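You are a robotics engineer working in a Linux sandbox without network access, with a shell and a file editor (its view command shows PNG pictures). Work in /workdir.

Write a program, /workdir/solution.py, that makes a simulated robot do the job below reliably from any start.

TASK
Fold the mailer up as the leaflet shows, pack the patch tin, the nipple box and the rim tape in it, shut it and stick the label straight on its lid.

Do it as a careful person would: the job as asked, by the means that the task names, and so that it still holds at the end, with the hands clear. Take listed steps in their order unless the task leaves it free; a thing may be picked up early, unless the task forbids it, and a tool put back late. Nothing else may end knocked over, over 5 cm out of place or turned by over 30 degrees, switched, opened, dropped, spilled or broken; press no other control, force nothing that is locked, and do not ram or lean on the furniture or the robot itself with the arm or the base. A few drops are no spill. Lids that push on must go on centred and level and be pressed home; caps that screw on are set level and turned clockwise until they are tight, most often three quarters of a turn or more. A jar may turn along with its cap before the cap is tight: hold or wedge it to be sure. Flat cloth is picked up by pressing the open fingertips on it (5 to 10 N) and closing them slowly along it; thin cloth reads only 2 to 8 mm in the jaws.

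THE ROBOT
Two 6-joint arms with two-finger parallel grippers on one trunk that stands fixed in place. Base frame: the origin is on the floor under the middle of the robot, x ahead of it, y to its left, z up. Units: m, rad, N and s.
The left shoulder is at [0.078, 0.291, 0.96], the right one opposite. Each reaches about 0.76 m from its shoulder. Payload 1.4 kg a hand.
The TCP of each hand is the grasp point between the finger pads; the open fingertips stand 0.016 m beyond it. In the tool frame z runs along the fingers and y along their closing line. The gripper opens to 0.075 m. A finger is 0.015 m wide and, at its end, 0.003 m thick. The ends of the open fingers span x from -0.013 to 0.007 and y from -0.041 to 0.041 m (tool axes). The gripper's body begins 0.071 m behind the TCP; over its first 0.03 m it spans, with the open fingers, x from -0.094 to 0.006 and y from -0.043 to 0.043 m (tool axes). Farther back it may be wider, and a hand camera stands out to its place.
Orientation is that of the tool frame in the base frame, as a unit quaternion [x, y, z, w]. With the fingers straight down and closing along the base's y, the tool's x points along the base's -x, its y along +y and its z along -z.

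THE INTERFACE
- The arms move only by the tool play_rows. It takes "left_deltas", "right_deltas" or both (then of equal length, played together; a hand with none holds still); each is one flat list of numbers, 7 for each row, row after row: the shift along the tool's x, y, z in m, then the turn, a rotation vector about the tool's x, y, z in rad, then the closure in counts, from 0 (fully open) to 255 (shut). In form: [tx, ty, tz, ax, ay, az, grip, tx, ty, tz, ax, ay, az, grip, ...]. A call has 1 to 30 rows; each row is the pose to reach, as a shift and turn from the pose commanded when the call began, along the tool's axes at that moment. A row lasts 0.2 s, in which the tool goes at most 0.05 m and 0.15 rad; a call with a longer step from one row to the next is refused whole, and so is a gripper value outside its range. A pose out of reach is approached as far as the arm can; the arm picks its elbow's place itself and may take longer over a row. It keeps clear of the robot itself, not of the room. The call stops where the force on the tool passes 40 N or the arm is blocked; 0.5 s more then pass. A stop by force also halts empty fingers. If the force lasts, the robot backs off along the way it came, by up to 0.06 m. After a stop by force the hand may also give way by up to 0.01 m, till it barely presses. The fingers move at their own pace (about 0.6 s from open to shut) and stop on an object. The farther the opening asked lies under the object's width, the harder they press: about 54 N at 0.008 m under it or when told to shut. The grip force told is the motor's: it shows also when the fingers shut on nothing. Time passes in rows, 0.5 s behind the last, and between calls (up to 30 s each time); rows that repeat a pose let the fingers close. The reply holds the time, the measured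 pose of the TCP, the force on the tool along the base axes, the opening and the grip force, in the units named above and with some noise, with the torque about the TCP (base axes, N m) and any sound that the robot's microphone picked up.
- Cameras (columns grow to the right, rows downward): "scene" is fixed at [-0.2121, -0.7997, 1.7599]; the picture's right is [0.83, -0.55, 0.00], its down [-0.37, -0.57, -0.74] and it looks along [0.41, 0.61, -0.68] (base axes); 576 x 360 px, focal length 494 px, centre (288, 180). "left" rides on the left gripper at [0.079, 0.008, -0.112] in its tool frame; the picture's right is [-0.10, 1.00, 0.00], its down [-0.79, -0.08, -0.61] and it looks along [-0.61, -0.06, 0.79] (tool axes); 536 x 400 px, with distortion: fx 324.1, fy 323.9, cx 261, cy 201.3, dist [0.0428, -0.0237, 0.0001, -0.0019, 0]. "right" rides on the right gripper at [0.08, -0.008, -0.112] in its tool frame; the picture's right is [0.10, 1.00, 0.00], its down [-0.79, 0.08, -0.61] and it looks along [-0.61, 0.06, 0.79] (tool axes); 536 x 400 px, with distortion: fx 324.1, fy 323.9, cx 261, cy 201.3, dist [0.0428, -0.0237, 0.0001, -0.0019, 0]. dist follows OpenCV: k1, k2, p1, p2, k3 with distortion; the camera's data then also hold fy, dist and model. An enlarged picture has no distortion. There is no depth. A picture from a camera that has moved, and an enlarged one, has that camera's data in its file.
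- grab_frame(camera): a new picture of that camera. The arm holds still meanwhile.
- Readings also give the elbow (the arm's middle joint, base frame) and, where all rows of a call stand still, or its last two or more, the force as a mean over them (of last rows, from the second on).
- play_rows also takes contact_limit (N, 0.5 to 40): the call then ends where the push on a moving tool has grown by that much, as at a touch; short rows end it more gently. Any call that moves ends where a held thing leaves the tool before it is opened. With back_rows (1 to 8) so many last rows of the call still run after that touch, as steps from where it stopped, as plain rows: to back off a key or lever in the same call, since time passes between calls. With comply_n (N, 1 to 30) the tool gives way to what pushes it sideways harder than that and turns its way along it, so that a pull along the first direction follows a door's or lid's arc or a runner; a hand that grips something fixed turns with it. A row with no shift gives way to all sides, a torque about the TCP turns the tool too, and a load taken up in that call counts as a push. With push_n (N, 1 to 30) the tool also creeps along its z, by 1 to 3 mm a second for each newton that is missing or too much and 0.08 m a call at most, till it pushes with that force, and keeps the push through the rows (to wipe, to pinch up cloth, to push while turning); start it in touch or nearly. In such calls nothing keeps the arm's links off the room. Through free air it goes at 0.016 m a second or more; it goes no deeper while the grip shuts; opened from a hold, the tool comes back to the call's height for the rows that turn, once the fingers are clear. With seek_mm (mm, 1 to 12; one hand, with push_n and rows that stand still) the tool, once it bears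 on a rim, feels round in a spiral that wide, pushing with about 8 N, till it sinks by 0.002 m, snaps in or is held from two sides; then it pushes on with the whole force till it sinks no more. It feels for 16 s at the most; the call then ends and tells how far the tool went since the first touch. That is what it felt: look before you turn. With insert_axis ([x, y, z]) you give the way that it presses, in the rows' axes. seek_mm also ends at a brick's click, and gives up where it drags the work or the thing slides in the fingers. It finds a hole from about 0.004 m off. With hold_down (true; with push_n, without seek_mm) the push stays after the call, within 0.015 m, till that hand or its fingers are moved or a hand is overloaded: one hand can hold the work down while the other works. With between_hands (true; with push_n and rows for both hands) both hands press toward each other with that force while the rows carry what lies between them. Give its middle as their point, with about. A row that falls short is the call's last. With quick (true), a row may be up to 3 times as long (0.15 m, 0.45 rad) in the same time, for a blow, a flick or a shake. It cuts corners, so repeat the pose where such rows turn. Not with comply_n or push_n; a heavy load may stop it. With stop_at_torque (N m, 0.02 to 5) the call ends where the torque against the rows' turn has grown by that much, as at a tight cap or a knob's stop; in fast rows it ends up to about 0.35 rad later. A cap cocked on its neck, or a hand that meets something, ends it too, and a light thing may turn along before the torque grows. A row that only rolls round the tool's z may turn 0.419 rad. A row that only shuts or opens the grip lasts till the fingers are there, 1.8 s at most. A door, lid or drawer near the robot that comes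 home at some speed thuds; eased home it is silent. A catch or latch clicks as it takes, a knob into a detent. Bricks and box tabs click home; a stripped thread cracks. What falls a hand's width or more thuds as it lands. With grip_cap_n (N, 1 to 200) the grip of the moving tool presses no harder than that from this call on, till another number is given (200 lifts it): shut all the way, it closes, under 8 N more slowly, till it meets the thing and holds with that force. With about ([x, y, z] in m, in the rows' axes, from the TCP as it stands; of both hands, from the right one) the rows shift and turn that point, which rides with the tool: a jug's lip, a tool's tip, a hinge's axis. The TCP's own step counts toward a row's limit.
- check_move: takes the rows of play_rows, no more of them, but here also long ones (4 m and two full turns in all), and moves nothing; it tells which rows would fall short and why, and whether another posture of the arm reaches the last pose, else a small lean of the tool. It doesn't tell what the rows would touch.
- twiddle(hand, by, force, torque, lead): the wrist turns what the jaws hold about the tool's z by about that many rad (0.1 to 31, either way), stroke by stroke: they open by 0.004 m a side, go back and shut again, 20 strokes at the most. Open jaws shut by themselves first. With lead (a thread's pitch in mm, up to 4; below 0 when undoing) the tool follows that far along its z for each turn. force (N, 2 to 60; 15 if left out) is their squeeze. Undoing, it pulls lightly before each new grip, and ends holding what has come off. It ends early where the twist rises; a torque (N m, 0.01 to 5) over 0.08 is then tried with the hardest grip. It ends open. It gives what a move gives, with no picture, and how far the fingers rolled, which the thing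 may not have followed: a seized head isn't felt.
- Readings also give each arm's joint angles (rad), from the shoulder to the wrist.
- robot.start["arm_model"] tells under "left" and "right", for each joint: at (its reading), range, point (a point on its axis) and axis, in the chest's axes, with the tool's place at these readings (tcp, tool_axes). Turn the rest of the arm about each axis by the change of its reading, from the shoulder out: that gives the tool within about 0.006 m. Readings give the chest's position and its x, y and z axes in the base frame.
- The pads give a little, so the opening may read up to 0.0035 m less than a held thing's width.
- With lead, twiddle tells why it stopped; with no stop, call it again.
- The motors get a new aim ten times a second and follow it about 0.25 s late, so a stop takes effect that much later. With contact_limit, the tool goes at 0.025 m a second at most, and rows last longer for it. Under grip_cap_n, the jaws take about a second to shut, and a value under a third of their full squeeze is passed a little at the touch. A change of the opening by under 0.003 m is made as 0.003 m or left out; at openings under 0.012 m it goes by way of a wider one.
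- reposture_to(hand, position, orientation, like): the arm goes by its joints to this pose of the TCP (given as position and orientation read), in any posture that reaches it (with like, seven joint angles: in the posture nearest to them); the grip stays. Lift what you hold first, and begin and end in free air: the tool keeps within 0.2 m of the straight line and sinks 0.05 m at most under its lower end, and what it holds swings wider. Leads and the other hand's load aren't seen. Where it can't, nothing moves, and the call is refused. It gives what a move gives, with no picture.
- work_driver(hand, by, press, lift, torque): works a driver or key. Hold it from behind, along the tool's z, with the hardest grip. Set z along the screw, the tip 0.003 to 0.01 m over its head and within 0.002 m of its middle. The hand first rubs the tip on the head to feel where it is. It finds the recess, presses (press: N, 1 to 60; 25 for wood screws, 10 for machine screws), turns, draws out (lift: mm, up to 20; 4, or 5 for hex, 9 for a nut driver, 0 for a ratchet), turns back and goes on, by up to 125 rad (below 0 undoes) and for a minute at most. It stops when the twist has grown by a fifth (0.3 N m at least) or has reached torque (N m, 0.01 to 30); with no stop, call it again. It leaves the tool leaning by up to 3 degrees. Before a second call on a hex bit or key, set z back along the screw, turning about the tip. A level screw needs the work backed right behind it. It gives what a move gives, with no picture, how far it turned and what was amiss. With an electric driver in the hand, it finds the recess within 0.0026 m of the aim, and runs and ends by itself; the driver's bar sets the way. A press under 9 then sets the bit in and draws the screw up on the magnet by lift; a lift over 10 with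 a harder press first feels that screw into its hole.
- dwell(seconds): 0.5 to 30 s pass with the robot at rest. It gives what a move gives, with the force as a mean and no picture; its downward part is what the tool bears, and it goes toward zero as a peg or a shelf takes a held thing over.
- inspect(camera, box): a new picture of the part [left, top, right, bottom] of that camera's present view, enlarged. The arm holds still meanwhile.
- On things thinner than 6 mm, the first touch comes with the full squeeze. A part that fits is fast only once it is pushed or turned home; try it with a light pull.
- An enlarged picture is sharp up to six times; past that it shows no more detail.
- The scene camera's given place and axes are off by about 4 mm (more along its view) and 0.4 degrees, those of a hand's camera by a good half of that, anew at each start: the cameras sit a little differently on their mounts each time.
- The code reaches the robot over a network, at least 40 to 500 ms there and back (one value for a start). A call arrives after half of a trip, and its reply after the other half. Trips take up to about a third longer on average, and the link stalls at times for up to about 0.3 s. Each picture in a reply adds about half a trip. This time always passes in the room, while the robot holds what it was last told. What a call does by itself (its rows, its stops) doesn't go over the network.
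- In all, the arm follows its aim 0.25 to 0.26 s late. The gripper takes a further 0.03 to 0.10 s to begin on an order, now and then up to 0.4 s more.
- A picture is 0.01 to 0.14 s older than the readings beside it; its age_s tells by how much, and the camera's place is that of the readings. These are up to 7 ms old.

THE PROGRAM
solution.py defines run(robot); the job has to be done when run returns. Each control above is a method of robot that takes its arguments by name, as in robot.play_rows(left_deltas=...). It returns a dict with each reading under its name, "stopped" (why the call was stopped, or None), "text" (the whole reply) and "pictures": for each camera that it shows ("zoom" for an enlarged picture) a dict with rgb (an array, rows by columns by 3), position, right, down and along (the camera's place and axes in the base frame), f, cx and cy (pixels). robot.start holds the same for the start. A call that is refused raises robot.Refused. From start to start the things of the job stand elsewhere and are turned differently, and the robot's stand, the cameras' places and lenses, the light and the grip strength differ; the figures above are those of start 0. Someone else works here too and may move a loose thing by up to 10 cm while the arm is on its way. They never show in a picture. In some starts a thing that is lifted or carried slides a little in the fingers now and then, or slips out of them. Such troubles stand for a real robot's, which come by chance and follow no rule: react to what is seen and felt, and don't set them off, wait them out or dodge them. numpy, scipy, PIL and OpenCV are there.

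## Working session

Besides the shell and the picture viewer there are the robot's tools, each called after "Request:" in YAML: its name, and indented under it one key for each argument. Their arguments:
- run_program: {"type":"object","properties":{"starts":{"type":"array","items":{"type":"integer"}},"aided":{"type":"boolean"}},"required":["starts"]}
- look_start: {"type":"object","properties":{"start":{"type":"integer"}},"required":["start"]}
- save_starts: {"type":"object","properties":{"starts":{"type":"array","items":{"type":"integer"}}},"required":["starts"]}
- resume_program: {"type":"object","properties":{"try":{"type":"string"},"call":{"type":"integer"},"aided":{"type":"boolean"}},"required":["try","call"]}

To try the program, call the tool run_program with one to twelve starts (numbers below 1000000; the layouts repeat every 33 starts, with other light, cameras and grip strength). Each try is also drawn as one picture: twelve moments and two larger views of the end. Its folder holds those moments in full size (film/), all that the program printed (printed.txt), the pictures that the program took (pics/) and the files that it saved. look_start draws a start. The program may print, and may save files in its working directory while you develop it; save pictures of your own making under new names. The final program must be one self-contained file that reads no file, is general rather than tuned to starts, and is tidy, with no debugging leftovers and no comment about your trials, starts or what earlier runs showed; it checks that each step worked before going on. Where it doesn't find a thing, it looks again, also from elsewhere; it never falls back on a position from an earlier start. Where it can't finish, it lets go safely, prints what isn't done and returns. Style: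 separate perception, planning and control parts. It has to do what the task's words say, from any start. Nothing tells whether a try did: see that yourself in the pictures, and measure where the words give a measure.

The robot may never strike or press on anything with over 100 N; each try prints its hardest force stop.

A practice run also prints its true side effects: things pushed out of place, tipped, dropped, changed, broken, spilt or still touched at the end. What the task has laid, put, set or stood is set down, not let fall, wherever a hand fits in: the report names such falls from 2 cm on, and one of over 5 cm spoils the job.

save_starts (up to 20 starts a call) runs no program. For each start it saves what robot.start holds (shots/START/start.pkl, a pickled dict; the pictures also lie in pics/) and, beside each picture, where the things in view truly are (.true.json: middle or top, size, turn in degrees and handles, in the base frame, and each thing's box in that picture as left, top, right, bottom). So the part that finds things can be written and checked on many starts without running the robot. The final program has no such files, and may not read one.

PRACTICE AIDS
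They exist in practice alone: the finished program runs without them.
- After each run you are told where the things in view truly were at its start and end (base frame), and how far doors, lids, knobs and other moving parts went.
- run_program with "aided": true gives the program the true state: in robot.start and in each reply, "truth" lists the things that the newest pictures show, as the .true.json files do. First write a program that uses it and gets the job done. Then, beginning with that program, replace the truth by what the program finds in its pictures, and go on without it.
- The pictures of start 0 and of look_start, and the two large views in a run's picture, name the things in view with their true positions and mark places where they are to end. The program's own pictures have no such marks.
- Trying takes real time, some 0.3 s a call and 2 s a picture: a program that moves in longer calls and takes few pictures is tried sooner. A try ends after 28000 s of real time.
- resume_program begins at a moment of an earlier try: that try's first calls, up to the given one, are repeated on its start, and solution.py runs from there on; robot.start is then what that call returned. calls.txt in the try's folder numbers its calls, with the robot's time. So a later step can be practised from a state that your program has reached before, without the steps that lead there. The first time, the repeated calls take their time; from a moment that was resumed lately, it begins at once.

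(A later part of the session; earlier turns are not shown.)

Request:
run_program:
  starts: [0,4,6,10,15,29]
  aided: true

```text
start 0: the program ran to its end; ended at 784 s after 460 calls; force stops 2, the hardest at 44 N; side effects: post tray was pushed out of place; picture: runs/072_start0/film.png
truly, at the start (base frame, m): mailer middle [0.38, 0.17, 0.731], turned -66.0 degrees; patch tin middle [0.483, -0.129, 0.742], turned -5.0 degrees; mailer inside top [0.383, 0.172, 0.733], turned -66.0 degrees; nipple box middle [0.474, -0.2, 0.742], turned -14.0 degrees; rim tape middle [0.458, -0.272, 0.742], turned -9.0 degrees; label middle [0.353, 0.492, 0.805], turned -124.0 degrees; mailer front wall middle [0.295, 0.133, 0.731], turned to 0.0 degrees (shut 90.0, open 0.0); mailer left front ear middle [0.251, 0.234, 0.731], turned to -0.0 degrees (shut 90.0, open 0.0); mailer right front ear middle [0.34, 0.033, 0.731], turned to -0.0 degrees (shut 90.0, open 0.0); mailer left outer wall middle [0.329, 0.285, 0.731], turned to -0.0 degrees (shut 90.0, open 0.0); mailer left wall top middle [0.313, 0.321, 0.731], turned to 0.0 degrees (shut 90.0, open 0.0); mailer right outer wall middle [0.43, 0.056, 0.731], turned to -0.0 degrees (shut 90.0, open 0.0); mailer back wall middle [0.465, 0.208, 0.731], turned to -0.0 degrees (shut 90.0, open 0.0); mailer left back ear middle [0.419, 0.308, 0.731], turned to 0.0 degrees (shut 90.0, open 0.0); mailer left inner wall middle [0.298, 0.357, 0.731], turned to 0.0 degrees (shut 90.0, open 0.0); mailer right wall top middle [0.446, 0.019, 0.731], turned to 0.0 degrees (shut 90.0, open 0.0)
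truly, at the end (base frame, m): mailer middle [0.393, 0.084, 0.732], turned -90.0 degrees; patch tin middle [0.447, -0.252, 0.742], turned 21.0 degrees; mailer inside top [0.397, 0.084, 0.733], turned -90.0 degrees; nipple box middle [0.471, -0.321, 0.742], turned 12.0 degrees; rim tape middle [0.489, -0.392, 0.742], turned 17.0 degrees; label middle [0.353, 0.492, 0.805], turned -124.0 degrees; mailer left lid wing middle [0.471, 0.188, 0.857], turned to 0.3 degrees (shut 90.0, open 0.0); mailer right inner wall middle [0.392, -0.089, 0.79], turned to 3.3 degrees (shut 90.0, open 0.0); mailer right front ear middle [0.353, -0.004, 0.771], turned to 81.5 degrees (shut 90.0, open 0.0); mailer left front ear middle [0.354, 0.175, 0.771], turned to 77.0 degrees (shut 90.0, open 0.0); mailer right wall top middle [0.392, -0.076, 0.753], turned to 53.7 degrees (shut 90.0, open 0.0); mailer tuck flap middle [0.486, 0.084, 0.944], turned to 0.0 degrees (shut 90.0, open 0.0); mailer left back ear middle [0.431, 0.173, 0.77], turned to 80.7 degrees (shut 90.0, open 0.0); mailer right outer wall middle [0.393, -0.04, 0.74], turned to 14.1 degrees (shut 90.0, open 0.0); mailer right lid wing middle [0.47, -0.021, 0.857], turned to 0.7 degrees (shut 90.0, open 0.0); mailer left inner wall middle [0.395, 0.288, 0.732], turned to 0.1 degrees (shut 90.0, open 0.0)
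truly, parts that move: mailer front wall turns from 90 (shut) to 0 (open) degrees: 0 at the start, 0 to 141.1 on the way, 77.1 at the end; mailer left front ear turns from 90 (shut) to 0 (open) degrees: -0 at the start, -0.8 to 138.4 on the way, 77 at the end; mailer right front ear turns from 90 (shut) to 0 (open) degrees: -0 at the start, -9.5 to 146 on the way, 81.5 at the end; mailer left outer wall turns from 90 (shut) to 0 (open) degrees: -0 at the start, -0.7 to 6 on the way, -0 at the end; mailer left wall top turns from 90 (shut) to 0 (open) degrees: 0 at the start, -0.1 to 0.5 on the way, 0.4 at the end; mailer right outer wall turns from 90 (shut) to 0 (open) degrees: -0 at the start, -0.4 to 90.4 on the way, 14.1 at the end; mailer back wall turns from 90 (shut) to 0 (open) degrees: -0 at the start, -0.4 to 144.2 on the way, 81 at the end; mailer left back ear turns from 90 (shut) to 0 (open) degrees: 0 at the start, -20 to 144.3 on the way, 80.7 at the end
raise_front raise_back turn_ears_in FAILED Trouble('a side wall does not click home (stopped in row 2 (right hand): the force on the tool passed its limit at 44 N (the readings are from after the stop); the commanded pose is now the measured one)')
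real 1044 s, cpu 192 s

start 4: the program ran to its end; ended at 254 s after 128 calls; force stops 0; side effects: none; picture: runs/072_start4/film.png
truly, at the start (base frame, m): mailer middle [0.334, 0.095, 0.731], turned -122.0 degrees; patch tin middle [0.413, -0.346, 0.742], turned -125.0 degrees; mailer inside top [0.337, 0.093, 0.733], turned -122.0 degrees; nipple box middle [0.356, -0.303, 0.742], turned -134.0 degrees; rim tape middle [0.3, -0.253, 0.742], turned -129.0 degrees; label middle [0.264, 0.411, 0.805], turned -86.0 degrees; spares tray middle [0.355, -0.3, 0.736], turned -129.0 degrees; mailer right lid wing middle [0.435, -0.09, 0.731], turned to 0.0 degrees (shut 90.0, open 0.0); mailer right back ear middle [0.354, -0.047, 0.731], turned to 0.0 degrees (shut 90.0, open 0.0); mailer right inner wall middle [0.226, -0.078, 0.731], turned to 0.0 degrees (shut 90.0, open 0.0); mailer right wall top middle [0.247, -0.045, 0.731], turned to 0.0 degrees (shut 90.0, open 0.0); mailer right outer wall middle [0.268, -0.011, 0.731], turned to -0.0 degrees (shut 90.0, open 0.0); mailer right front ear middle [0.198, 0.05, 0.731], turned to -0.0 degrees (shut 90.0, open 0.0); mailer front wall middle [0.255, 0.144, 0.731], turned to 0.0 degrees (shut 90.0, open 0.0); mailer lid middle [0.491, -0.002, 0.731], turned to -0.0 degrees (shut 90.0, open 0.0); mailer back wall middle [0.413, 0.046, 0.731], turned to -0.0 degrees (shut 90.0, open 0.0)
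truly, at the end (base frame, m): mailer middle [0.335, 0.095, 0.732], turned -122.0 degrees; patch tin middle [0.413, -0.346, 0.742], turned -125.0 degrees; mailer inside top [0.338, 0.093, 0.733], turned -122.0 degrees; nipple box middle [0.356, -0.303, 0.742], turned -134.0 degrees; rim tape middle [0.3, -0.253, 0.742], turned -129.0 degrees; label middle [0.264, 0.411, 0.805], turned -86.0 degrees; mailer right inner wall middle [0.227, -0.078, 0.732], turned to -0.0 degrees (shut 90.0, open 0.0); mailer right wall top middle [0.247, -0.045, 0.732], turned to -0.0 degrees (shut 90.0, open 0.0); mailer right back ear middle [0.354, -0.047, 0.732], turned to 0.0 degrees (shut 90.0, open 0.0); mailer right outer wall middle [0.268, -0.011, 0.732], turned to 0.0 degrees (shut 90.0, open 0.0); mailer left front ear middle [0.318, 0.235, 0.748], turned to 0.0 degrees (shut 90.0, open 0.0); label feeder middle [0.301, 0.414, 0.767], turned -86.0 degrees; mailer right lid wing middle [0.436, -0.09, 0.732], turned to 0.1 degrees (shut 90.0, open 0.0); spares tray middle [0.355, -0.3, 0.736], turned -129.0 degrees; mailer front wall middle [0.259, 0.142, 0.748], turned to 27.8 degrees (shut 90.0, open 0.0); mailer right front ear middle [0.202, 0.048, 0.748], turned to 0.0 degrees (shut 90.0, open 0.0)
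truly, parts that move: mailer right lid wing turns from 90 (shut) to 0 (open) degrees: 0 at the start, 0 to 0.1 on the way, 0.1 at the end; mailer right back ear turns from 90 (shut) to 0 (open) degrees: 0 at the start, 0 to 0 on the way, 0 at the end; mailer right inner wall turns from 90 (shut) to 0 (open) degrees: 0 at the start, 0 to 0 on the way, -0 at the end; mailer right wall top turns from 90 (shut) to 0 (open) degrees: 0 at the start, 0 to 0 on the way, -0 at the end; mailer right outer wall turns from 90 (shut) to 0 (open) degrees: -0 at the start, -0 to -0 on the way, 0 at the end; mailer right front ear turns from 90 (shut) to 0 (open) degrees: -0 at the start, -0 to -0 on the way, 0 at the end; mailer front wall turns from 90 (shut) to 0 (open) degrees: 0 at the start, 0 to 55.5 on the way, 27.8 at the end; mailer lid turns from 90 (shut) to 0 (open) degrees: -0 at the start, -0 to -0 on the way, 0 at the end
FAILED Trouble('the front wall does not stay up (out of reach)')
real 252 s, cpu 37 s

start 6: the program ran to its end; ended at 594 s after 268 calls; force stops 2, the hardest at 40 N; side effects: none; picture: runs/072_start6/film.png
truly, at the start (base frame, m): mailer middle [0.436, -0.002, 0.731], turned -57.0 degrees; patch tin middle [0.351, -0.472, 0.742], turned 160.0 degrees; mailer inside top [0.44, 0.001, 0.733], turned -57.0 degrees; nipple box middle [0.378, -0.405, 0.742], turned 151.0 degrees; rim tape middle [0.412, -0.339, 0.742], turned 156.0 degrees; label middle [0.45, 0.326, 0.805], turned -84.0 degrees; blue nipple driver middle [0.462, 0.49, 0.796], turned -90.0 degrees; rim plug middle [0.353, 0.476, 0.752], turned -90.0 degrees; rim plug middle [0.353, 0.512, 0.752], turned -90.0 degrees; driver holder middle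 [0.46, 0.49, 0.753], turned -90.0 degrees; rim plug middle [0.353, 0.548, 0.752], turned -90.0 degrees; label feeder middle [0.487, 0.33, 0.767], turned -84.0 degrees; plug rack middle [0.335, 0.53, 0.741], turned -90.0 degrees; rim plug middle [0.353, 0.584, 0.752], turned -90.0 degrees; spares tray middle [0.381, -0.404, 0.736], turned 156.0 degrees; front wheel middle [0.455, 0.745, 0.93], turned -90.0 degrees
truly, at the end (base frame, m): mailer middle [0.337, 0.033, 0.764], turned -101.0 degrees; patch tin middle [0.351, -0.472, 0.742], turned 160.0 degrees; mailer inside top [0.341, 0.032, 0.763], turned -101.0 degrees; nipple box middle [0.378, -0.405, 0.742], turned 151.0 degrees; rim tape middle [0.412, -0.339, 0.742], turned 156.0 degrees; label middle [0.45, 0.326, 0.805], turned -84.0 degrees; mailer left front ear middle [0.324, 0.148, 0.829], turned to -1.0 degrees (shut 90.0, open 0.0); mailer right front ear middle [0.281, -0.068, 0.829], turned to -1.2 degrees (shut 90.0, open 0.0); mailer left inner wall middle [0.376, 0.234, 0.763], turned to -0.3 degrees (shut 90.0, open 0.0); mailer left wall top middle [0.369, 0.195, 0.764], turned to -0.4 degrees (shut 90.0, open 0.0); mailer right inner wall middle [0.299, -0.167, 0.765], turned to 0.1 degrees (shut 90.0, open 0.0); mailer right wall top middle [0.306, -0.129, 0.764], turned to 0.2 degrees (shut 90.0, open 0.0); mailer left outer wall middle [0.361, 0.156, 0.764], turned to -0.0 degrees (shut 90.0, open 0.0); mailer right outer wall middle [0.314, -0.09, 0.764], turned to 0.6 degrees (shut 90.0, open 0.0); mailer front wall middle [0.303, 0.04, 0.829], turned to 75.5 degrees (shut 90.0, open 0.0); mailer right back ear middle [0.397, -0.087, 0.744], turned to 28.8 degrees (shut 90.0, open 0.0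)
truly, parts that move: mailer right front ear turns from 90 (shut) to 0 (open) degrees: -0 at the start, -4.7 to -0 on the way, -1.2 at the end; mailer left inner wall turns from 90 (shut) to 0 (open) degrees: 0 at the start, -0.3 to 0 on the way, -0.3 at the end; mailer left outer wall turns from 90 (shut) to 0 (open) degrees: -0 at the start, -2.3 to 0.3 on the way, -0 at the end; mailer left wall top turns from 90 (shut) to 0 (open) degrees: 0 at the start, -0.4 to 0 on the way, -0.4 at the end; mailer left front ear turns from 90 (shut) to 0 (open) degrees: -0 at the start, -4.7 to -0 on the way, -1 at the end; mailer left back ear turns from 90 (shut) to 0 (open) degrees: 0 at the start, 0 to 0.3 on the way, 0.2 at the end; mailer front wall turns from 90 (shut) to 0 (open) degrees: 0 at the start, 0 to 138.2 on the way, 75.5 at the end; mailer back wall turns from 90 (shut) to 0 (open) degrees: -0 at the start, -0.3 to 76.2 on the way, 32 at the end
raise_front FAILED Trouble('the back wall does not stay up (there is no place on the table where the hands reach the work)')
real 752 s, cpu 271 s

start 10: the program ran to its end; ended at 819 s after 396 calls; force stops 5, the hardest at 49 N; side effects: none; picture: runs/072_start10/film.png
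truly, at the start (base frame, m): mailer middle [0.32, 0.044, 0.731], turned -99.0 degrees; patch tin middle [0.244, -0.429, 0.742], turned 174.0 degrees; mailer inside top [0.324, 0.043, 0.733], turned -99.0 degrees; nipple box middle [0.254, -0.357, 0.742], turned 165.0 degrees; rim tape middle [0.271, -0.285, 0.742], turned 170.0 degrees; label middle [0.299, 0.397, 0.805], turned -107.0 degrees; label feeder middle [0.334, 0.386, 0.767], turned -107.0 degrees; blue nipple driver middle [0.362, 0.54, 0.796], turned -90.0 degrees; spares tray middle [0.257, -0.356, 0.736], turned 170.0 degrees; mailer right inner wall middle [0.289, -0.158, 0.731], turned to 0.0 degrees (shut 90.0, open 0.0); driver holder middle [0.36, 0.54, 0.753], turned -90.0 degrees; mailer left inner wall middle [0.35, 0.246, 0.731], turned to 0.0 degrees (shut 90.0, open 0.0); mailer right wall top middle [0.295, -0.119, 0.731], turned to 0.0 degrees (shut 90.0, open 0.0); plug rack middle [0.235, 0.58, 0.741], turned -90.0 degrees; mailer left wall top middle [0.344, 0.207, 0.731], turned to 0.0 degrees (shut 90.0, open 0.0); mailer right outer wall middle [0.301, -0.08, 0.731], turned to -0.0 degrees (shut 90.0, open 0.0)
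truly, at the end (base frame, m): mailer middle [0.456, 0.098, 0.731], turned -72.0 degrees; patch tin middle [0.244, -0.429, 0.742], turned 174.0 degrees; mailer inside top [0.46, 0.099, 0.733], turned -72.0 degrees; nipple box middle [0.254, -0.357, 0.742], turned 165.0 degrees; rim tape middle [0.271, -0.285, 0.742], turned 170.0 degrees; label middle [0.296, 0.403, 0.805], turned -102.0 degrees; mailer left lid wing middle [0.495, 0.22, 0.858], turned to -1.4 degrees (shut 90.0, open 0.0); mailer tuck flap middle [0.538, 0.124, 0.945], turned to -0.0 degrees (shut 90.0, open 0.0); mailer right inner wall middle [0.489, -0.007, 0.82], turned to 7.0 degrees (shut 90.0, open 0.0); mailer right wall top middle [0.497, -0.031, 0.789], turned to 73.7 degrees (shut 90.0, open 0.0); mailer left back ear middle [0.463, 0.194, 0.77], turned to 79.2 degrees (shut 90.0, open 0.0); mailer lid middle [0.526, 0.12, 0.858], turned to -0.9 degrees (shut 90.0, open 0.0); mailer right front ear middle [0.449, 0.006, 0.769], turned to 87.9 degrees (shut 90.0, open 0.0); mailer left front ear middle [0.396, 0.172, 0.769], turned to 80.9 degrees (shut 90.0, open 0.0); mailer left inner wall middle [0.394, 0.292, 0.734], turned to 0.6 degrees (shut 90.0, open 0.0); mailer left wall top middle [0.406, 0.255, 0.732], turned to 0.8 degrees (shut 90.0, open 0.0)
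truly, parts that move: mailer right inner wall turns from 90 (shut) to 0 (open) degrees: 0 at the start, -30.6 to 78.1 on the way, 7 at the end; mailer left inner wall turns from 90 (shut) to 0 (open) degrees: 0 at the start, -0.5 to 0.6 on the way, 0.6 at the end; mailer right wall top turns from 90 (shut) to 0 (open) degrees: 0 at the start, 0 to 133.7 on the way, 73.7 at the end; mailer left wall top turns from 90 (shut) to 0 (open) degrees: 0 at the start, -1.6 to 0.9 on the way, 0.8 at the end; mailer right outer wall turns from 90 (shut) to 0 (open) degrees: -0 at the start, -0 to 88.3 on the way, 63.6 at the end; mailer left outer wall turns from 90 (shut) to 0 (open) degrees: -0 at the start, -2.7 to 6 on the way, 0.6 at the end; mailer left front ear turns from 90 (shut) to 0 (open) degrees: -0 at the start, -14.8 to 142.2 on the way, 80.9 at the end; mailer front wall turns from 90 (shut) to 0 (open) degrees: 0 at the start, 0 to 143.6 on the way, 85 at the end
raise_front raise_back turn_ears_in FAILED Trouble('a side wall does not click home (stopped in row 2 (right hand): the force on the tool passed its limit at 45 N (the readings are from after the stop); the commanded pose is now the measured one)')
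real 911 s, cpu 100 s

start 15: the program ran to its end; ended at 868 s after 433 calls; force stops 0; side effects: none; picture: runs/072_start15/film.png
truly, at the start (base frame, m): mailer middle [0.409, -0.049, 0.731], turned -115.0 degrees; patch tin middle [0.408, -0.476, 0.742], turned -153.0 degrees; mailer inside top [0.413, -0.051, 0.733], turned -115.0 degrees; nipple box middle [0.379, -0.41, 0.742], turned -162.0 degrees; rim tape middle [0.354, -0.34, 0.742], turned -157.0 degrees; label middle [0.332, 0.328, 0.805], turned -93.0 degrees; blue nipple driver middle [0.412, 0.49, 0.796], turned -90.0 degrees; label feeder middle [0.369, 0.326, 0.767], turned -93.0 degrees; driver holder middle [0.41, 0.49, 0.753], turned -90.0 degrees; mailer right inner wall middle [0.323, -0.234, 0.731], turned to 0.0 degrees (shut 90.0, open 0.0); spares tray middle [0.38, -0.407, 0.736], turned -157.0 degrees; mailer right wall top middle [0.339, -0.199, 0.731], turned to 0.0 degrees (shut 90.0, open 0.0); plug rack middle [0.285, 0.53, 0.741], turned -90.0 degrees; mailer right outer wall middle [0.356, -0.163, 0.731], turned to -0.0 degrees (shut 90.0, open 0.0); mailer right back ear middle [0.446, -0.188, 0.731], turned to 0.0 degrees (shut 90.0, open 0.0); mailer right front ear middle [0.28, -0.11, 0.731], turned to -0.0 degrees (shut 90.0, open 0.0)
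truly, at the end (base frame, m): mailer middle [0.377, 0.005, 0.732], turned -91.0 degrees; patch tin middle [0.408, -0.476, 0.742], turned -153.0 degrees; mailer inside top [0.381, 0.005, 0.733], turned -91.0 degrees; nipple box middle [0.379, -0.41, 0.742], turned -162.0 degrees; rim tape middle [0.354, -0.34, 0.742], turned -157.0 degrees; label middle [0.332, 0.328, 0.805], turned -93.0 degrees; mailer right lid wing middle [0.441, -0.101, 0.859], turned to 0.6 degrees (shut 90.0, open 0.0); mailer left lid wing middle [0.445, 0.108, 0.859], turned to 0.3 degrees (shut 90.0, open 0.0); mailer right wall top middle [0.375, -0.155, 0.735], turned to 120.5 degrees (shut 90.0, open 0.0); mailer right front ear middle [0.339, -0.08, 0.77], turned to 88.4 degrees (shut 90.0, open 0.0); mailer tuck flap middle [0.45, 0.003, 0.946], turned to 0.0 degrees (shut 90.0, open 0.0); mailer right back ear middle [0.41, -0.077, 0.768], turned to 97.9 degrees (shut 90.0, open 0.0); mailer right inner wall middle [0.375, -0.117, 0.737], turned to 60.5 degrees (shut 90.0, open 0.0); mailer left front ear middle [0.341, 0.094, 0.77], turned to 80.3 degrees (shut 90.0, open 0.0); mailer right outer wall middle [0.375, -0.12, 0.732], turned to -0.0 degrees (shut 90.0, open 0.0); mailer left back ear middle [0.413, 0.093, 0.768], turned to 80.7 degrees (shut 90.0, open 0.0)
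truly, parts that move: mailer right inner wall turns from 90 (shut) to 0 (open) degrees: 0 at the start, -1.4 to 75.1 on the way, 60.5 at the end; mailer right wall top turns from 90 (shut) to 0 (open) degrees: 0 at the start, -1.6 to 155 on the way, 120.5 at the end; mailer right outer wall turns from 90 (shut) to 0 (open) degrees: -0 at the start, -1.3 to 11.4 on the way, -0 at the end; mailer right back ear turns from 90 (shut) to 0 (open) degrees: 0 at the start, -18.3 to 140.4 on the way, 97.9 at the end; mailer right front ear turns from 90 (shut) to 0 (open) degrees: -0 at the start, -22.2 to 140.9 on the way, 88.4 at the end; mailer front wall turns from 90 (shut) to 0 (open) degrees: 0 at the start, 0 to 146.2 on the way, 80.8 at the end; mailer left front ear turns from 90 (shut) to 0 (open) degrees: -0 at the start, -22.2 to 143 on the way, 80.3 at the end; mailer left outer wall turns from 90 (shut) to 0 (open) degrees: -0 at the start, -0.4 to 5.9 on the way, 0.4 at the end
raise_front raise_back turn_ears_in FAILED Trouble('a side wall does not click home (there is no place on the table where the hands reach the work)')
real 1838 s, cpu 986 s

start 29: the program ran to its end; ended at 882 s after 379 calls; force stops 0; side effects: none; picture: runs/072_start29/film.png
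truly, at the start (base frame, m): mailer middle [0.43, 0.064, 0.731], turned -50.0 degrees; patch tin middle [0.547, -0.259, 0.742], turned -87.0 degrees; mailer inside top [0.433, 0.066, 0.733], turned -50.0 degrees; nipple box middle [0.475, -0.26, 0.742], turned -96.0 degrees; rim tape middle [0.401, -0.255, 0.742], turned -91.0 degrees; label middle [0.359, 0.428, 0.805], turned -75.0 degrees; label feeder middle [0.394, 0.438, 0.767], turned -75.0 degrees; blue nipple driver middle [0.412, 0.59, 0.796], turned -90.0 degrees; rim plug middle [0.267, 0.576, 0.752], turned -90.0 degrees; rim plug middle [0.303, 0.576, 0.752], turned -90.0 degrees; rim plug middle [0.267, 0.612, 0.752], turned -90.0 degrees; rim plug middle [0.303, 0.612, 0.752], turned -90.0 degrees; rim plug middle [0.267, 0.648, 0.752], turned -90.0 degrees; rim plug middle [0.303, 0.648, 0.752], turned -90.0 degrees; plug rack middle [0.285, 0.63, 0.741], turned -90.0 degrees; driver holder middle [0.41, 0.59, 0.753], turned -90.0 degrees
truly, at the end (base frame, m): mailer middle [0.37, 0.033, 0.731], turned -96.0 degrees; patch tin middle [0.548, -0.264, 0.742], turned -82.0 degrees; mailer inside top [0.374, 0.032, 0.733], turned -96.0 degrees; nipple box middle [0.477, -0.27, 0.742], turned -91.0 degrees; rim tape middle [0.402, -0.27, 0.742], turned -87.0 degrees; label middle [0.359, 0.428, 0.805], turned -75.0 degrees; mailer left lid wing middle [0.469, 0.128, 0.855], turned to 0.1 degrees (shut 90.0, open 0.0); mailer left front ear middle [0.347, 0.124, 0.767], turned to 81.3 degrees (shut 90.0, open 0.0); mailer left back ear middle [0.42, 0.117, 0.772], turned to 81.9 degrees (shut 90.0, open 0.0); mailer left inner wall middle [0.391, 0.236, 0.733], turned to 0.1 degrees (shut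 90.0, open 0.0); mailer left wall top middle [0.387, 0.197, 0.732], turned to 0.4 degrees (shut 90.0, open 0.0); mailer right front ear middle [0.33, -0.047, 0.767], turned to 94.6 degrees (shut 90.0, open 0.0); mailer tuck flap middle [0.482, 0.022, 0.94], turned to -0.0 degrees (shut 90.0, open 0.0); mailer left outer wall middle [0.383, 0.157, 0.732], turned to 0.4 degrees (shut 90.0, open 0.0); mailer right lid wing middle [0.448, -0.08, 0.855], turned to 0.4 degrees (shut 90.0, open 0.0); mailer lid middle [0.459, 0.024, 0.855], turned to -0.8 degrees (shut 90.0, open 0.0)
truly, parts that move: mailer left inner wall turns from 90 (shut) to 0 (open) degrees: 0 at the start, 0 to 0.1 on the way, 0.1 at the end; mailer left wall top turns from 90 (shut) to 0 (open) degrees: 0 at the start, 0 to 0.4 on the way, 0.4 at the end; mailer left outer wall turns from 90 (shut) to 0 (open) degrees: -0 at the start, -0 to 5.4 on the way, 0.4 at the end; mailer left back ear turns from 90 (shut) to 0 (open) degrees: 0 at the start, -19.5 to 144.1 on the way, 81.9 at the end; mailer left front ear turns from 90 (shut) to 0 (open) degrees: -0 at the start, -3.4 to 142.7 on the way, 81.3 at the end; mailer back wall turns from 90 (shut) to 0 (open) degrees: -0 at the start, -0.1 to 143.3 on the way, 75.6 at the end; mailer front wall turns from 90 (shut) to 0 (open) degrees: 0 at the start, 0 to 143.8 on the way, 88.7 at the end; mailer left lid wing turns from 90 (shut) to 0 (open) degrees: 0 at the start, 0 to 0.1 on the way, 0.1 at the end
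raise_front raise_back turn_ears_in FAILED Trouble('a side wall does not click home (there is no place on the table where the hands reach the work)')
real 2044 s, cpu 1178 s
```

```bash
cd /workdir && ls && cat lg.sh && wc -l p/*.py && ls runs | tail -8
```

```text
__pycache__
an1.py
an2.py
an3.py
an4.py
an5.py
an6.py
b.sh
calall.pkl
dev.py
geo.py
hs.py
lg.sh
off.py
outl.py
p
pics
recal.py
rect.py
runs
shots
solution.py
src
start0
sv.py
t1.py
t_b.py
t_body.py
t_body2.py
t_c.py
t_d.py
t_e.py
t_f.py
t_find.py
t_g.py
t_h.py
t_i.py
t_j.py
t_k.py
t_l.py
t_look.py
t_m.py
t_meet.py
t_meet2.py
t_n.py
t_o.py
t_p.py
tools.py
top.py
truth.py
v
x
#!/bin/bash
# lg.sh run start [filter]
for s in $2; do echo "== $1 start $s"; grep -v '^  File\|^    \|^Traceback\|^$' runs/$1_start$s/log.txt | grep -E "${3:-.}" | cut -c1-${4:-170}; done
   170 p/a_geo.py
   152 p/b_arm.py
   186 p/c_model.py
   150 p/d_space.py
   101 p/e_rig.py
   344 p/f_see.py
    84 p/f_things.py
    49 p/g_eyes.py
    78 p/h_plan.py
   583 p/i_strokes.py
   170 p/j_job.py
   304 p/k_fold.py
   115 p/l_steps.py
    17 p/z_run.py
  2503 total
071_start29
071_start6
072_start0
072_start10
072_start15
072_start29
072_start4
072_start6
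```

```bash
cd /workdir && cat p/l_steps.py && cat p/k_fold.py
```

```text
class Job(Hands):
    """The steps of the leaflet. Each is repeated until the cameras show that it is done."""

    def until(self, failure, done, work, tries=4):
        cause = ""
        for _ in range(tries):
            if done():
                return
            try:
                work()
            except Trouble as trouble:
                print("TROUBLE", trouble)  # dev
                cause = f" ({trouble})"
                self.let_go()
                self.look()
        if not done():
            raise Trouble(failure + cause)

    def raise_front(self):
        wish = 0.38, 0.02
        self.until("the front wall does not come off the table", lambda: self.mailer["front"] > 13,
                   lambda: self.pinch(self.planned(Planner.front_start, wish)))
        self.until("the front wall does not stay up", lambda: self.mailer["front"] > 70,
                   lambda: self.sweep(self.planned(Planner.front_sweep, wish), 5, 6))

    def raise_back(self):
        wish = 0.33, 0.03

        def ear():
            return max(BACK_EARS, key=lambda name: self.mailer[name])

        self.until("no back ear comes off the table", lambda: self.mailer[ear()] > 13 or self.mailer["back"] > 20,
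                   lambda: self.pinch(self.planned(Planner.back_start, wish)))
        self.until("the back wall does not rise", lambda: self.mailer["back"] > 36,
                   lambda: self.lead(self.planned(partial(Planner.back_lift, ear=ear()), wish), 6), 5)
        self.until("the back wall does not stay up", lambda: self.mailer["back"] > 70,
                   lambda: self.lead(self.planned(partial(Planner.back_fold, ear=ear()), wish), 6))

    def turn_ears_in(self):
        for ear in BACK_EARS + FRONT_EARS:
            self.until("an ear does not stay in", lambda: self.mailer[ear] > 62,
                       lambda: self.sweep(self.planned(partial(Planner.ear_sweep, ear=ear), (0.37, 0.02)), 1, 2))

    def roll_sides(self):
        for side in SIDES:
            self.until("a side wall does not click home", lambda: self.mailer["inner", side] > 80 and self.mailer["outer", side] > 80,
                       lambda: self.roll(self.planned(partial(Planner.roll, side=side), (0.38, 0.02 * side))))
            self.firm |= finished(side)
        self.firm |= {"front": 89, "back": 90}
        self.mailer = self.mailer.bent(self.firm)

    def pack(self):
        for spare in self.spares.values():
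            self.until(f"the {spare.name} is not in the mailer", partial(self.packed, spare), partial(self.fetch, spare), 5)
            self.space.things.pop(spare.name)

    def packed(self, spare):
        """Looks for the spare; tells whether it lies in the mailer, clear of where the wings and the flap will be."""
        self.locate(spare.name, spare.T)
        items(self)  # dev
        within = inside(PACKING_ROOM, apply(inv(self.mailer.T), spare.points())[:, :2])
        return within.all() or (within.any() and not self.planner.pack(self.mailer, spare))

    def fetch(self, spare):
        """Puts a spare in its slot; one that lies awkwardly for that is first laid down anew."""
        wish = 0.36, -0.03
        try:
            stroke = self.planned(partial(Planner.pack, spare=spare), wish)
        except NoRoom:
            stroke = self.planner.turn_spare(self.mailer, spare, self.mailer.bent({}, shift(*wish, self.mailer.T[2, 3]) @ turn(EZ, -90)))
        self.transfer(stroke, spare)
        self.look()

    def crease_lid(self):
        wish = 0.385, -0.11
        for side in SIDES:
            wing = "wing", side
            self.until("a wing does not fold", lambda: self.mailer[wing] > 30,
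                       lambda: self.lead(self.planned(partial(Planner.wing_fold, wing=wing), wish), 1))
            self.until("a wing does not stay folded", lambda: self.mailer[wing] > 78,
                       lambda: self.crimp(self.planned(partial(Planner.crimp, wing=wing), wish)))
        self.until("the flap does not fold", lambda: self.mailer["flap"] > 42, lambda: self.lead(self.planned(Planner.flap_fold, wish), 3))

    def shut(self):
        """Shuts the lid at a place where the label can then be put on."""
        self.locate("label", self.label)
        self.rest_both()
        self.until("the lid does not stay shut", lambda: self.mailer["lid"] > 76,
                   lambda: self.tuck(self.planned(partial(Planner.last_tuck, label=self.label), (0.38, 0.02))))
        self.firm |= SHUT
        self.mailer = self.mailer.bent(self.firm)

    def stick_label(self):
        def take():
            self.locate("label", self.label)
            self.rest_both()
            stroke = self.planner.labelling(self.mailer, self.label)
            if not stroke:
                raise Trouble("the hands find no way to take the label")
            self.peel(stroke)
            laid.append(self.lay(stroke))
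            self.release(stroke)

        laid = []
        self.until("the label does not get onto the lid", lambda: laid, take, 3)
        self.tap(self.planner.rubbing(self.mailer, laid[0]))
        self.look()
        goal = label_place(self.mailer)
        pattern = label_pattern(goal[2, 3])
        seen, score = pattern.find([self.overlook(goal[:3, 3])], pattern.area(goal[:3, 3], 0.03))
        lshot(self, "end", goal[:3, 3]); print("label", untwist(inv(goal) @ seen) * [1e3, 1e3, 1e3, 0, 0, 57.3], "%.2f" % score)  # dev
        if score < SURE or gap(seen, goal)[0] > 0.015 or gap(seen, goal)[1] > 0.1:
            raise Trouble("the label does not sit straight on the lid")


class Hands(Bench):
    """The ways to move and bend the card, the spares and the label."""

    def planned(self, plan, wish):
        """What the plan gives for the mailer where it lies, or else after it was moved to a better place."""
        for _ in range(4):
            stroke = plan(self.planner, self.mailer)
            if stroke:
                return stroke
            self.relocate(plan, np.array([*wish, -90]))
        raise NoRoom("the hands find no room for the work")

    def relocate(self, plan, wish):
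        """Slides the mailer to a place near the wished one where the plan has room to spare."""
        mailer, planner, slide = self.mailer, self.planner, Slide(self.mailer, self.space)
        how, work = (planner.carry, partial(self.lead, linger=0)) if mailer["front"] > 60 else (planner.shove, self.shove)
        model = plan(Planner(Space(TABLE), planner.arms), mailer.bent({}, slide.poses(wish)))
        places = slide.places(wish, np.vstack([np.zeros((0, 3))] + [stroke.swept() for stroke in (model, model and model.hold) if stroke]))
        for need, count in ((0.009, 25), (0.006, 60), (0.004, 120)):
            planner.need = need
            stroke = first(plan(planner, mailer.bent({}, slide.poses(goal))) and how(mailer, slide.way(goal)) for goal in places[:count])
            planner.need = 0.004
            if stroke:
                return work(stroke)
        raise NoRoom("there is no place on the table where the hands reach the work")

    def reach(self, stroke):
        """Takes the hand to where the stroke begins; an idle hand that is in its way goes to rest first."""
        arm, T = stroke.arm, stroke.poses
        if self.holder is None and self.space.arm_margin(arm, arm.solve(T), T, max(stroke.openings), self.others(arm)).min() < 0.03:
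            self.rest(self.rig.other(arm))
        self.go(arm, T[0], stroke.openings[0])
        if self.holder is None:
            self.confirm()

    def let_go(self):
        """Frees the hands after a mishap. What a hand carries is first taken back and set down."""
        rig, self.holder = self.rig, None
        for arm in rig.arms:
            with contextlib.suppress(Trouble):
                if arm.load is not None and arm.width > 0.02:
                    rig.retreat(arm, np.inf)
                    rig.move(arm, shift(z=TABLE - apply(arm.at, arm.load)[:, 2].min()) @ arm.at, contact_limit=10)
                arm.load = None
                if arm.opening < arm.width - MM:
                    rig.grip(arm, arm.width + 0.012)
                if self.space.margin(arm, arm.at, arm.opening, self.obstacles(), spare=0.05) < 0.015:
                    rig.retreat(arm)

    def shove(self, stroke):
        """Presses on the flat card and drags it along."""
        rig, arm, down = self.rig, stroke.arm, stroke["down"]
        drag = 6 * unit(np.gradient(place(down, TIP), axis=0) * [1, 1, 0]) * np.linspace(0.5, 1, len(down))[:, None]
        self.reach(stroke)
        rig.move(arm, down[0], arm.pushing(down[0], -8 * EZ), speed=0.04)
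        rig.move(arm, arm.pushing(down, drag - 8 * EZ), speed=0.06, spin=0.3)
        self.mailer = stroke.shapes[-1]
        rig.move(arm, arm.at, shift(z=0.05) @ down[-1])
        self.look()

    @contextlib.contextmanager
    def held(self, hold):
        """One hand presses the mailer on the table while the other works."""
        rig, arm, T = self.rig, hold.arm, hold["down"][0]
        self.reach(hold)
        rig.move(arm, T, arm.pushing(T, -12 * EZ), speed=0.04)
        self.holder = arm
        yield
        self.holder = None
        rig.move(arm, T, hold["in"])

    @contextlib.contextmanager
    def gripped(self, hold):
        """One hand holds the mailer by a wall while the other works."""
        rig, arm = self.rig, hold.arm
        self.reach(hold)
        rig.trim(arm, hold["in"][0], 0.002)
        rig.move(arm, hold["over"], speed=0.04)
        rig.trim(arm, hold["over"][0])
        rig.grip(arm, 0, grip_cap_n=30)
        rig.move(arm, hold["there"][0], speed=0.03, spin=0.3)
        self.holder = arm
        yield
        self.holder = None
        rig.move(arm, hold["there"][-1])
        rig.grip(arm, hold.opening("out"))
        rig.move(arm, hold["out"])

    def pinch(self, stroke):
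        """Raises a lying panel: it is squeezed between its edge and its crease, and the hand rolls over."""
        rig, arm, roll, span = self.rig, stroke.arm, stroke["roll"], stroke.opening("in")
        pivot = min(span / 2 * EY, -span / 2 * EY, key=lambda side: place(roll[-1], side)[2])
        pressed = arm.pushing(roll, -11 * EZ, TIP + pivot * np.r_[0.5, np.ones(len(roll) - 1)][:, None])
        self.reach(stroke)
        rig.move(arm, shift(z=0.004) @ stroke["down"][0], speed=0.05)
        rig.trim(arm, shift(z=0.004) @ stroke["down"][0])
        rig.move(arm, arm.pushing(stroke["down"], -4 * EZ), pressed[0], speed=0.03)
        rig.grip(arm, 0, grip_cap_n=8)
        rig.move(arm, pressed[1:], spin=0.4)
        rig.wait(2)
        rig.move(arm, roll[-1])
        rig.grip(arm, span)
        rig.move(arm, shift(z=0.04) @ arm.aim)
        self.mailer = self.mailer.bent({stroke.panel: sprung(stroke.shapes[-1][stroke.panel])})
        self.look(stroke.panel)

    def sweep(self, stroke, force, linger):
        """Pushes a panel over with the shut fingers while the other hand holds the mailer."""
        rig, arm, there = self.rig, stroke.arm, stroke["there"]
        push = np.array([shape.frame(stroke.panel)[:3, 1] for shape in stroke.shapes_in("there")])
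        with self.held(stroke.hold):
            self.reach(stroke)
            rig.trim(arm, stroke["in"][0], 0.002)
            rig.move(arm, stroke["under"], there[0], speed=0.04)
            rig.move(arm, arm.pushing(there, push * force * np.linspace(0.2, 1, len(there))[:, None]), speed=0.06)
            rig.wait(linger)
            rig.move(arm, stroke["back"])
            rig.move(arm, arm.aim @ shift(z=-0.03))
        self.mailer = self.mailer.bent({stroke.panel: sprung(stroke.shapes_in("there")[-1][stroke.panel])})
        self.look(stroke.panel)

    def lead(self, stroke, linger):
        """Takes a panel by its faces, leads it along the stroke and lets it go."""
        rig, arm = self.rig, stroke.arm
        with self.gripped(stroke.hold) if stroke.hold else contextlib.nullcontext():
            self.reach(stroke)
            rig.trim(arm, stroke["in"][0], 0.002)
            rig.move(arm, stroke["over"], speed=0.04)
            rig.move(arm, stroke["there"][0], opening=0, grip_cap_n=30, speed=0.03)
            rig.move(arm, stroke["there"], speed=0.07, spin=0.5)
            rig.trim(arm, stroke["there"][-1], 0.003)
            if linger:
                rig.wait(linger)
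                rig.move(arm, stroke["back"], speed=0.1)
            rig.grip(arm, stroke.opening("open"))
            rig.move(arm, stroke["out"])
        self.mailer = stroke.shapes[-1]
        self.look(*lineage(stroke.panel))

    def follow(self, stroke, *stages, exact=False):
        """Goes through stages in which the jaws' opening changes from station to station."""
        rig, arm, allowance = self.rig, stroke.arm, np.eye(4)
        for name, T, opening in zip(stroke.stages, stroke.poses, stroke.openings):
            if name in stages:
                rows = rig.rows(arm, allowance @ T, 0.06)
                rig.play({arm: rows}, {arm: np.linspace(arm.opening, opening, len(rows) + 1)[1:]}, grip_cap_n=25)
                if exact:
                    allowance = rig.trim(arm, T, 0.002)
                if VERBOSE: state(self, arm, name); shot(self, name, (0, 0, 90), 0.26)  # dev

    def roll(self, stroke):
        """Raises a side wall, rolls its top and inner wall over the ears and works the tabs into their slots."""
        rig, arm, hold, side = self.rig, stroke.arm, stroke.hold, stroke.panel[1]
        (upright, raised, _), home = hold["there"], stroke["home"][0]
        foot = pose(place(home, TIP), self.mailer.T[:3, :3])
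        with self.gripped(hold):
            if stroke.shapes[0].T[2, 3] > self.mailer.T[2, 3] + MM:
                rig.move(hold.arm, raised, speed=0.03, spin=0.2)
            self.reach(stroke)
            rig.trim(arm, stroke["in"][0], 0.002)
            if "under" in stroke.stages:
                rig.move(arm, stroke["under"], stroke["lift"], speed=0.04)
            rig.move(hold.arm, hold.arm.pushing(upright, -5 * EZ), speed=0.03, spin=0.2)
            self.follow(stroke, "over")
            shot(self, "before")  # dev
            rig.sounds = []
            rig.move(arm, home, speed=0.02, opening=0, grip_cap_n=50)
            for lean in (-6, 6, -9, 8, -11):
                if len(rig.sounds) < 2:
                    rig.move(arm, foot @ turn(EY, side * lean) @ inv(foot) @ home, spin=0.2)
            rig.move(arm, home, spin=0.2)
            shot(self, "home")  # dev
            rig.grip(arm, stroke.opening("out"))
            rig.move(arm, stroke["out"])
        self.mailer = stroke.shapes[-1] if rig.sounds else self.mailer.bent(rolled(side, 62, 96))
        self.look(*lineage(stroke.panel))

    def crimp(self, stroke):
        """Folds a wing far over, onto the lid, so that it springs back to square."""
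        rig, arm = self.rig, stroke.arm
        with self.gripped(stroke.hold):
            self.reach(stroke)
            rig.trim(arm, stroke["in"][0], 0.002)
            self.follow(stroke, "over")
            rig.wait(3)
            rig.grip(arm, stroke.opening("out"))
            rig.move(arm, stroke["out"], speed=0.06)
        self.mailer = stroke.shapes[-1]
        self.look(stroke.panel)

    def tuck(self, stroke):
        """Brings the lid down with its flap behind the front wall."""
        rig, arm = self.rig, stroke.arm
        self.reach(stroke)
        rig.trim(arm, stroke["in"][0], 0.002)
        self.follow(stroke, "over", "pinch", "shut", exact=True)
        rig.move(arm, arm.pushing(stroke["shut"][-1], -6 * EZ), speed=0.02)
        rig.wait(3)
        rig.move(arm, stroke["shut"][-1], stroke["out"])
        self.mailer = stroke.shapes[-1]
        self.look("lid", "flap")

    def still_there(self, name, top, arm):
        """Makes sure that a spare or the label lies where it was seen, now that the hand has come."""
        pattern, spot = PATTERNS[name], top[:3, 3]
        found = [pattern.find([view], pattern.area(spot, 0.01)) for view in (self.eyes.hand(arm), self.eyes.scene(spot[None], 0.12))]
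        print("still", name, [((T[:2, 3] - spot[:2]) * 1000, round(float(score), 2)) for T, score in found])  # dev
        if not any(score > 0.6 * SURE and norm(T[:3, 3] - spot) < 0.016 for T, score in found):
            raise Trouble(f"the {name} has been moved")

    def transfer(self, stroke, spare):
        """Takes a spare up and sets it down."""
        rig, arm, pick, down = self.rig, stroke.arm, stroke["pick"][0], stroke["set"][0]
        self.reach(stroke)
        rig.trim(arm, stroke["in"][0], 0.002)
        shot(self, "in", arm=arm)  # dev
        self.still_there(spare.name, spare.top, arm)
        rig.move(arm, shift(z=0.004) @ pick, speed=0.04)
        rig.trim(arm, pick)
        rig.grip(arm, 0, grip_cap_n=14)
        state(self, arm, "picked")  # dev
        rig.move(arm, stroke["lift"])
        self.check_grip(arm, spare)
        arm.load = apply(inv(pick), spare.points())
        self.space.things.pop(spare.name)
        self.go(arm, stroke["above"][0])
        rig.move(arm, stroke["down"][0])
        allowance = rig.trim(arm, stroke["down"][0])
        self.check_grip(arm, spare)
        rig.move(arm, allowance @ stroke["down"][1:], speed=0.05)
        allowance = rig.trim(arm, shift(z=0.004) @ down)
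        rig.move(arm, allowance @ shift(z=-0.001) @ down, speed=0.02)
        state(self, arm, "set"); shot(self, "set")  # dev
        rig.grip(arm, arm.width + 0.009)
        arm.load, spare.T = None, down @ inv(pick) @ spare.T
        rig.move(arm, allowance @ stroke["out"], speed=0.06)

    @staticmethod
    def check_grip(arm, spare):
        if arm.width < spare.size[1] - 0.012:
            raise Trouble(f"the {spare.name} is not in the jaws")

    def peel(self, stroke):
        """Takes the label by a corner and peels it off the feeder; gives the allowance for the arm's sag."""
        rig, arm = self.rig, stroke.arm
        self.reach(stroke)
        rig.trim(arm, stroke["in"][0])
        self.still_there("label", self.label, arm)
        rig.move(arm, stroke["take"][0], speed=0.03)
        allowance = rig.trim(arm, stroke["take"][0])
        rig.grip(arm, 0, grip_cap_n=30)
        rig.wait(1)
        rig.move(arm, allowance @ stroke["peel"], speed=0.02, spin=0.2)
        lshot(self, "peeled", place(arm.at, TIP), w=0.13); lshot(self, "peeled", None, arm)  # dev

    def lay(self, stroke):
        """Lays the held label on the lid, again and again till the other hand sees it in its place; gives its pose."""
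        rig, arm, goal = self.rig, stroke.arm, label_place(self.mailer)
        pattern = label_pattern(goal[2, 3], stroke.side)
        self.holder, arm.load = arm, apply(inv(stroke["lay"][-1]) @ goal, vec(*rim_points(SQUARE * LABEL, 0.02)[0].T, 0))
        self.go(arm, stroke["above"][0])
        arm.load, amends = None, np.eye(4)
        for tries_left in (3, 2, 1, 0):
            for T in amends @ np.concatenate([stroke["above"], stroke["lay"]]):
                rig.move(arm, T, speed=0.025, spin=0.2)
                rig.trim(arm, T)
            view = self.overlook(goal[:3, 3], arm=rig.other(arm))
            seen, score = pattern.find([view], pattern.area(goal[:3, 3], 0.04))
            lshot(self, "laid", goal[:3, 3], w=0.11); keepview(view, "laid"); print("laid", untwist(inv(goal) @ seen) * [1e3, 1e3, 1e3, 0, 0, 57.3], "%.2f" % score)  # dev
            if score < 0.6 * SURE:
                raise Trouble("the label is not in the hand")
            miss = untwist(inv(goal) @ seen)
            if not tries_left or (np.abs(miss[[0, 1, 5]]) < [0.007, 0.003, 0.035]).all():
                return seen
            rig.move(arm, amends @ stroke["lay"][::-1], amends @ stroke["above"][::-1], speed=0.025, spin=0.2)
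            amends = goal @ inv(seen) @ amends

    @contextlib.contextmanager
    def pressed(self, arm, above, down):
        """The fingertips press on the label meanwhile."""
        self.rig.move(arm, above)
        allowance = self.rig.trim(arm, above, 0.002)
        self.rig.move(arm, allowance @ down, allowance @ arm.pushing(down, -6 * EZ), speed=0.035)
        yield
        self.rig.move(arm, allowance @ down, allowance @ above)

    def release(self, stroke):
        """The other hand presses the laid label's far side on, and the hand that holds it slides off."""
        rig, arm, hold = self.rig, stroke.arm, stroke.hold
        self.reach(hold)
        with self.pressed(hold.arm, hold["in"][0], hold["down"][0]):
            rig.grip(arm, stroke.opening("open"))
            rig.move(arm, arm.aim @ shift(z=-0.045), speed=0.02)
            lshot(self, "released", label_place(self.mailer)[:3, 3], w=0.11)  # dev
        self.holder = None
        self.rest_both()

    def tap(self, stroke):
        self.reach(stroke)
        for above, down in zip(stroke["in"], stroke["down"]):
            with self.pressed(stroke.arm, above, down):
                self.rig.wait(0.5)
```

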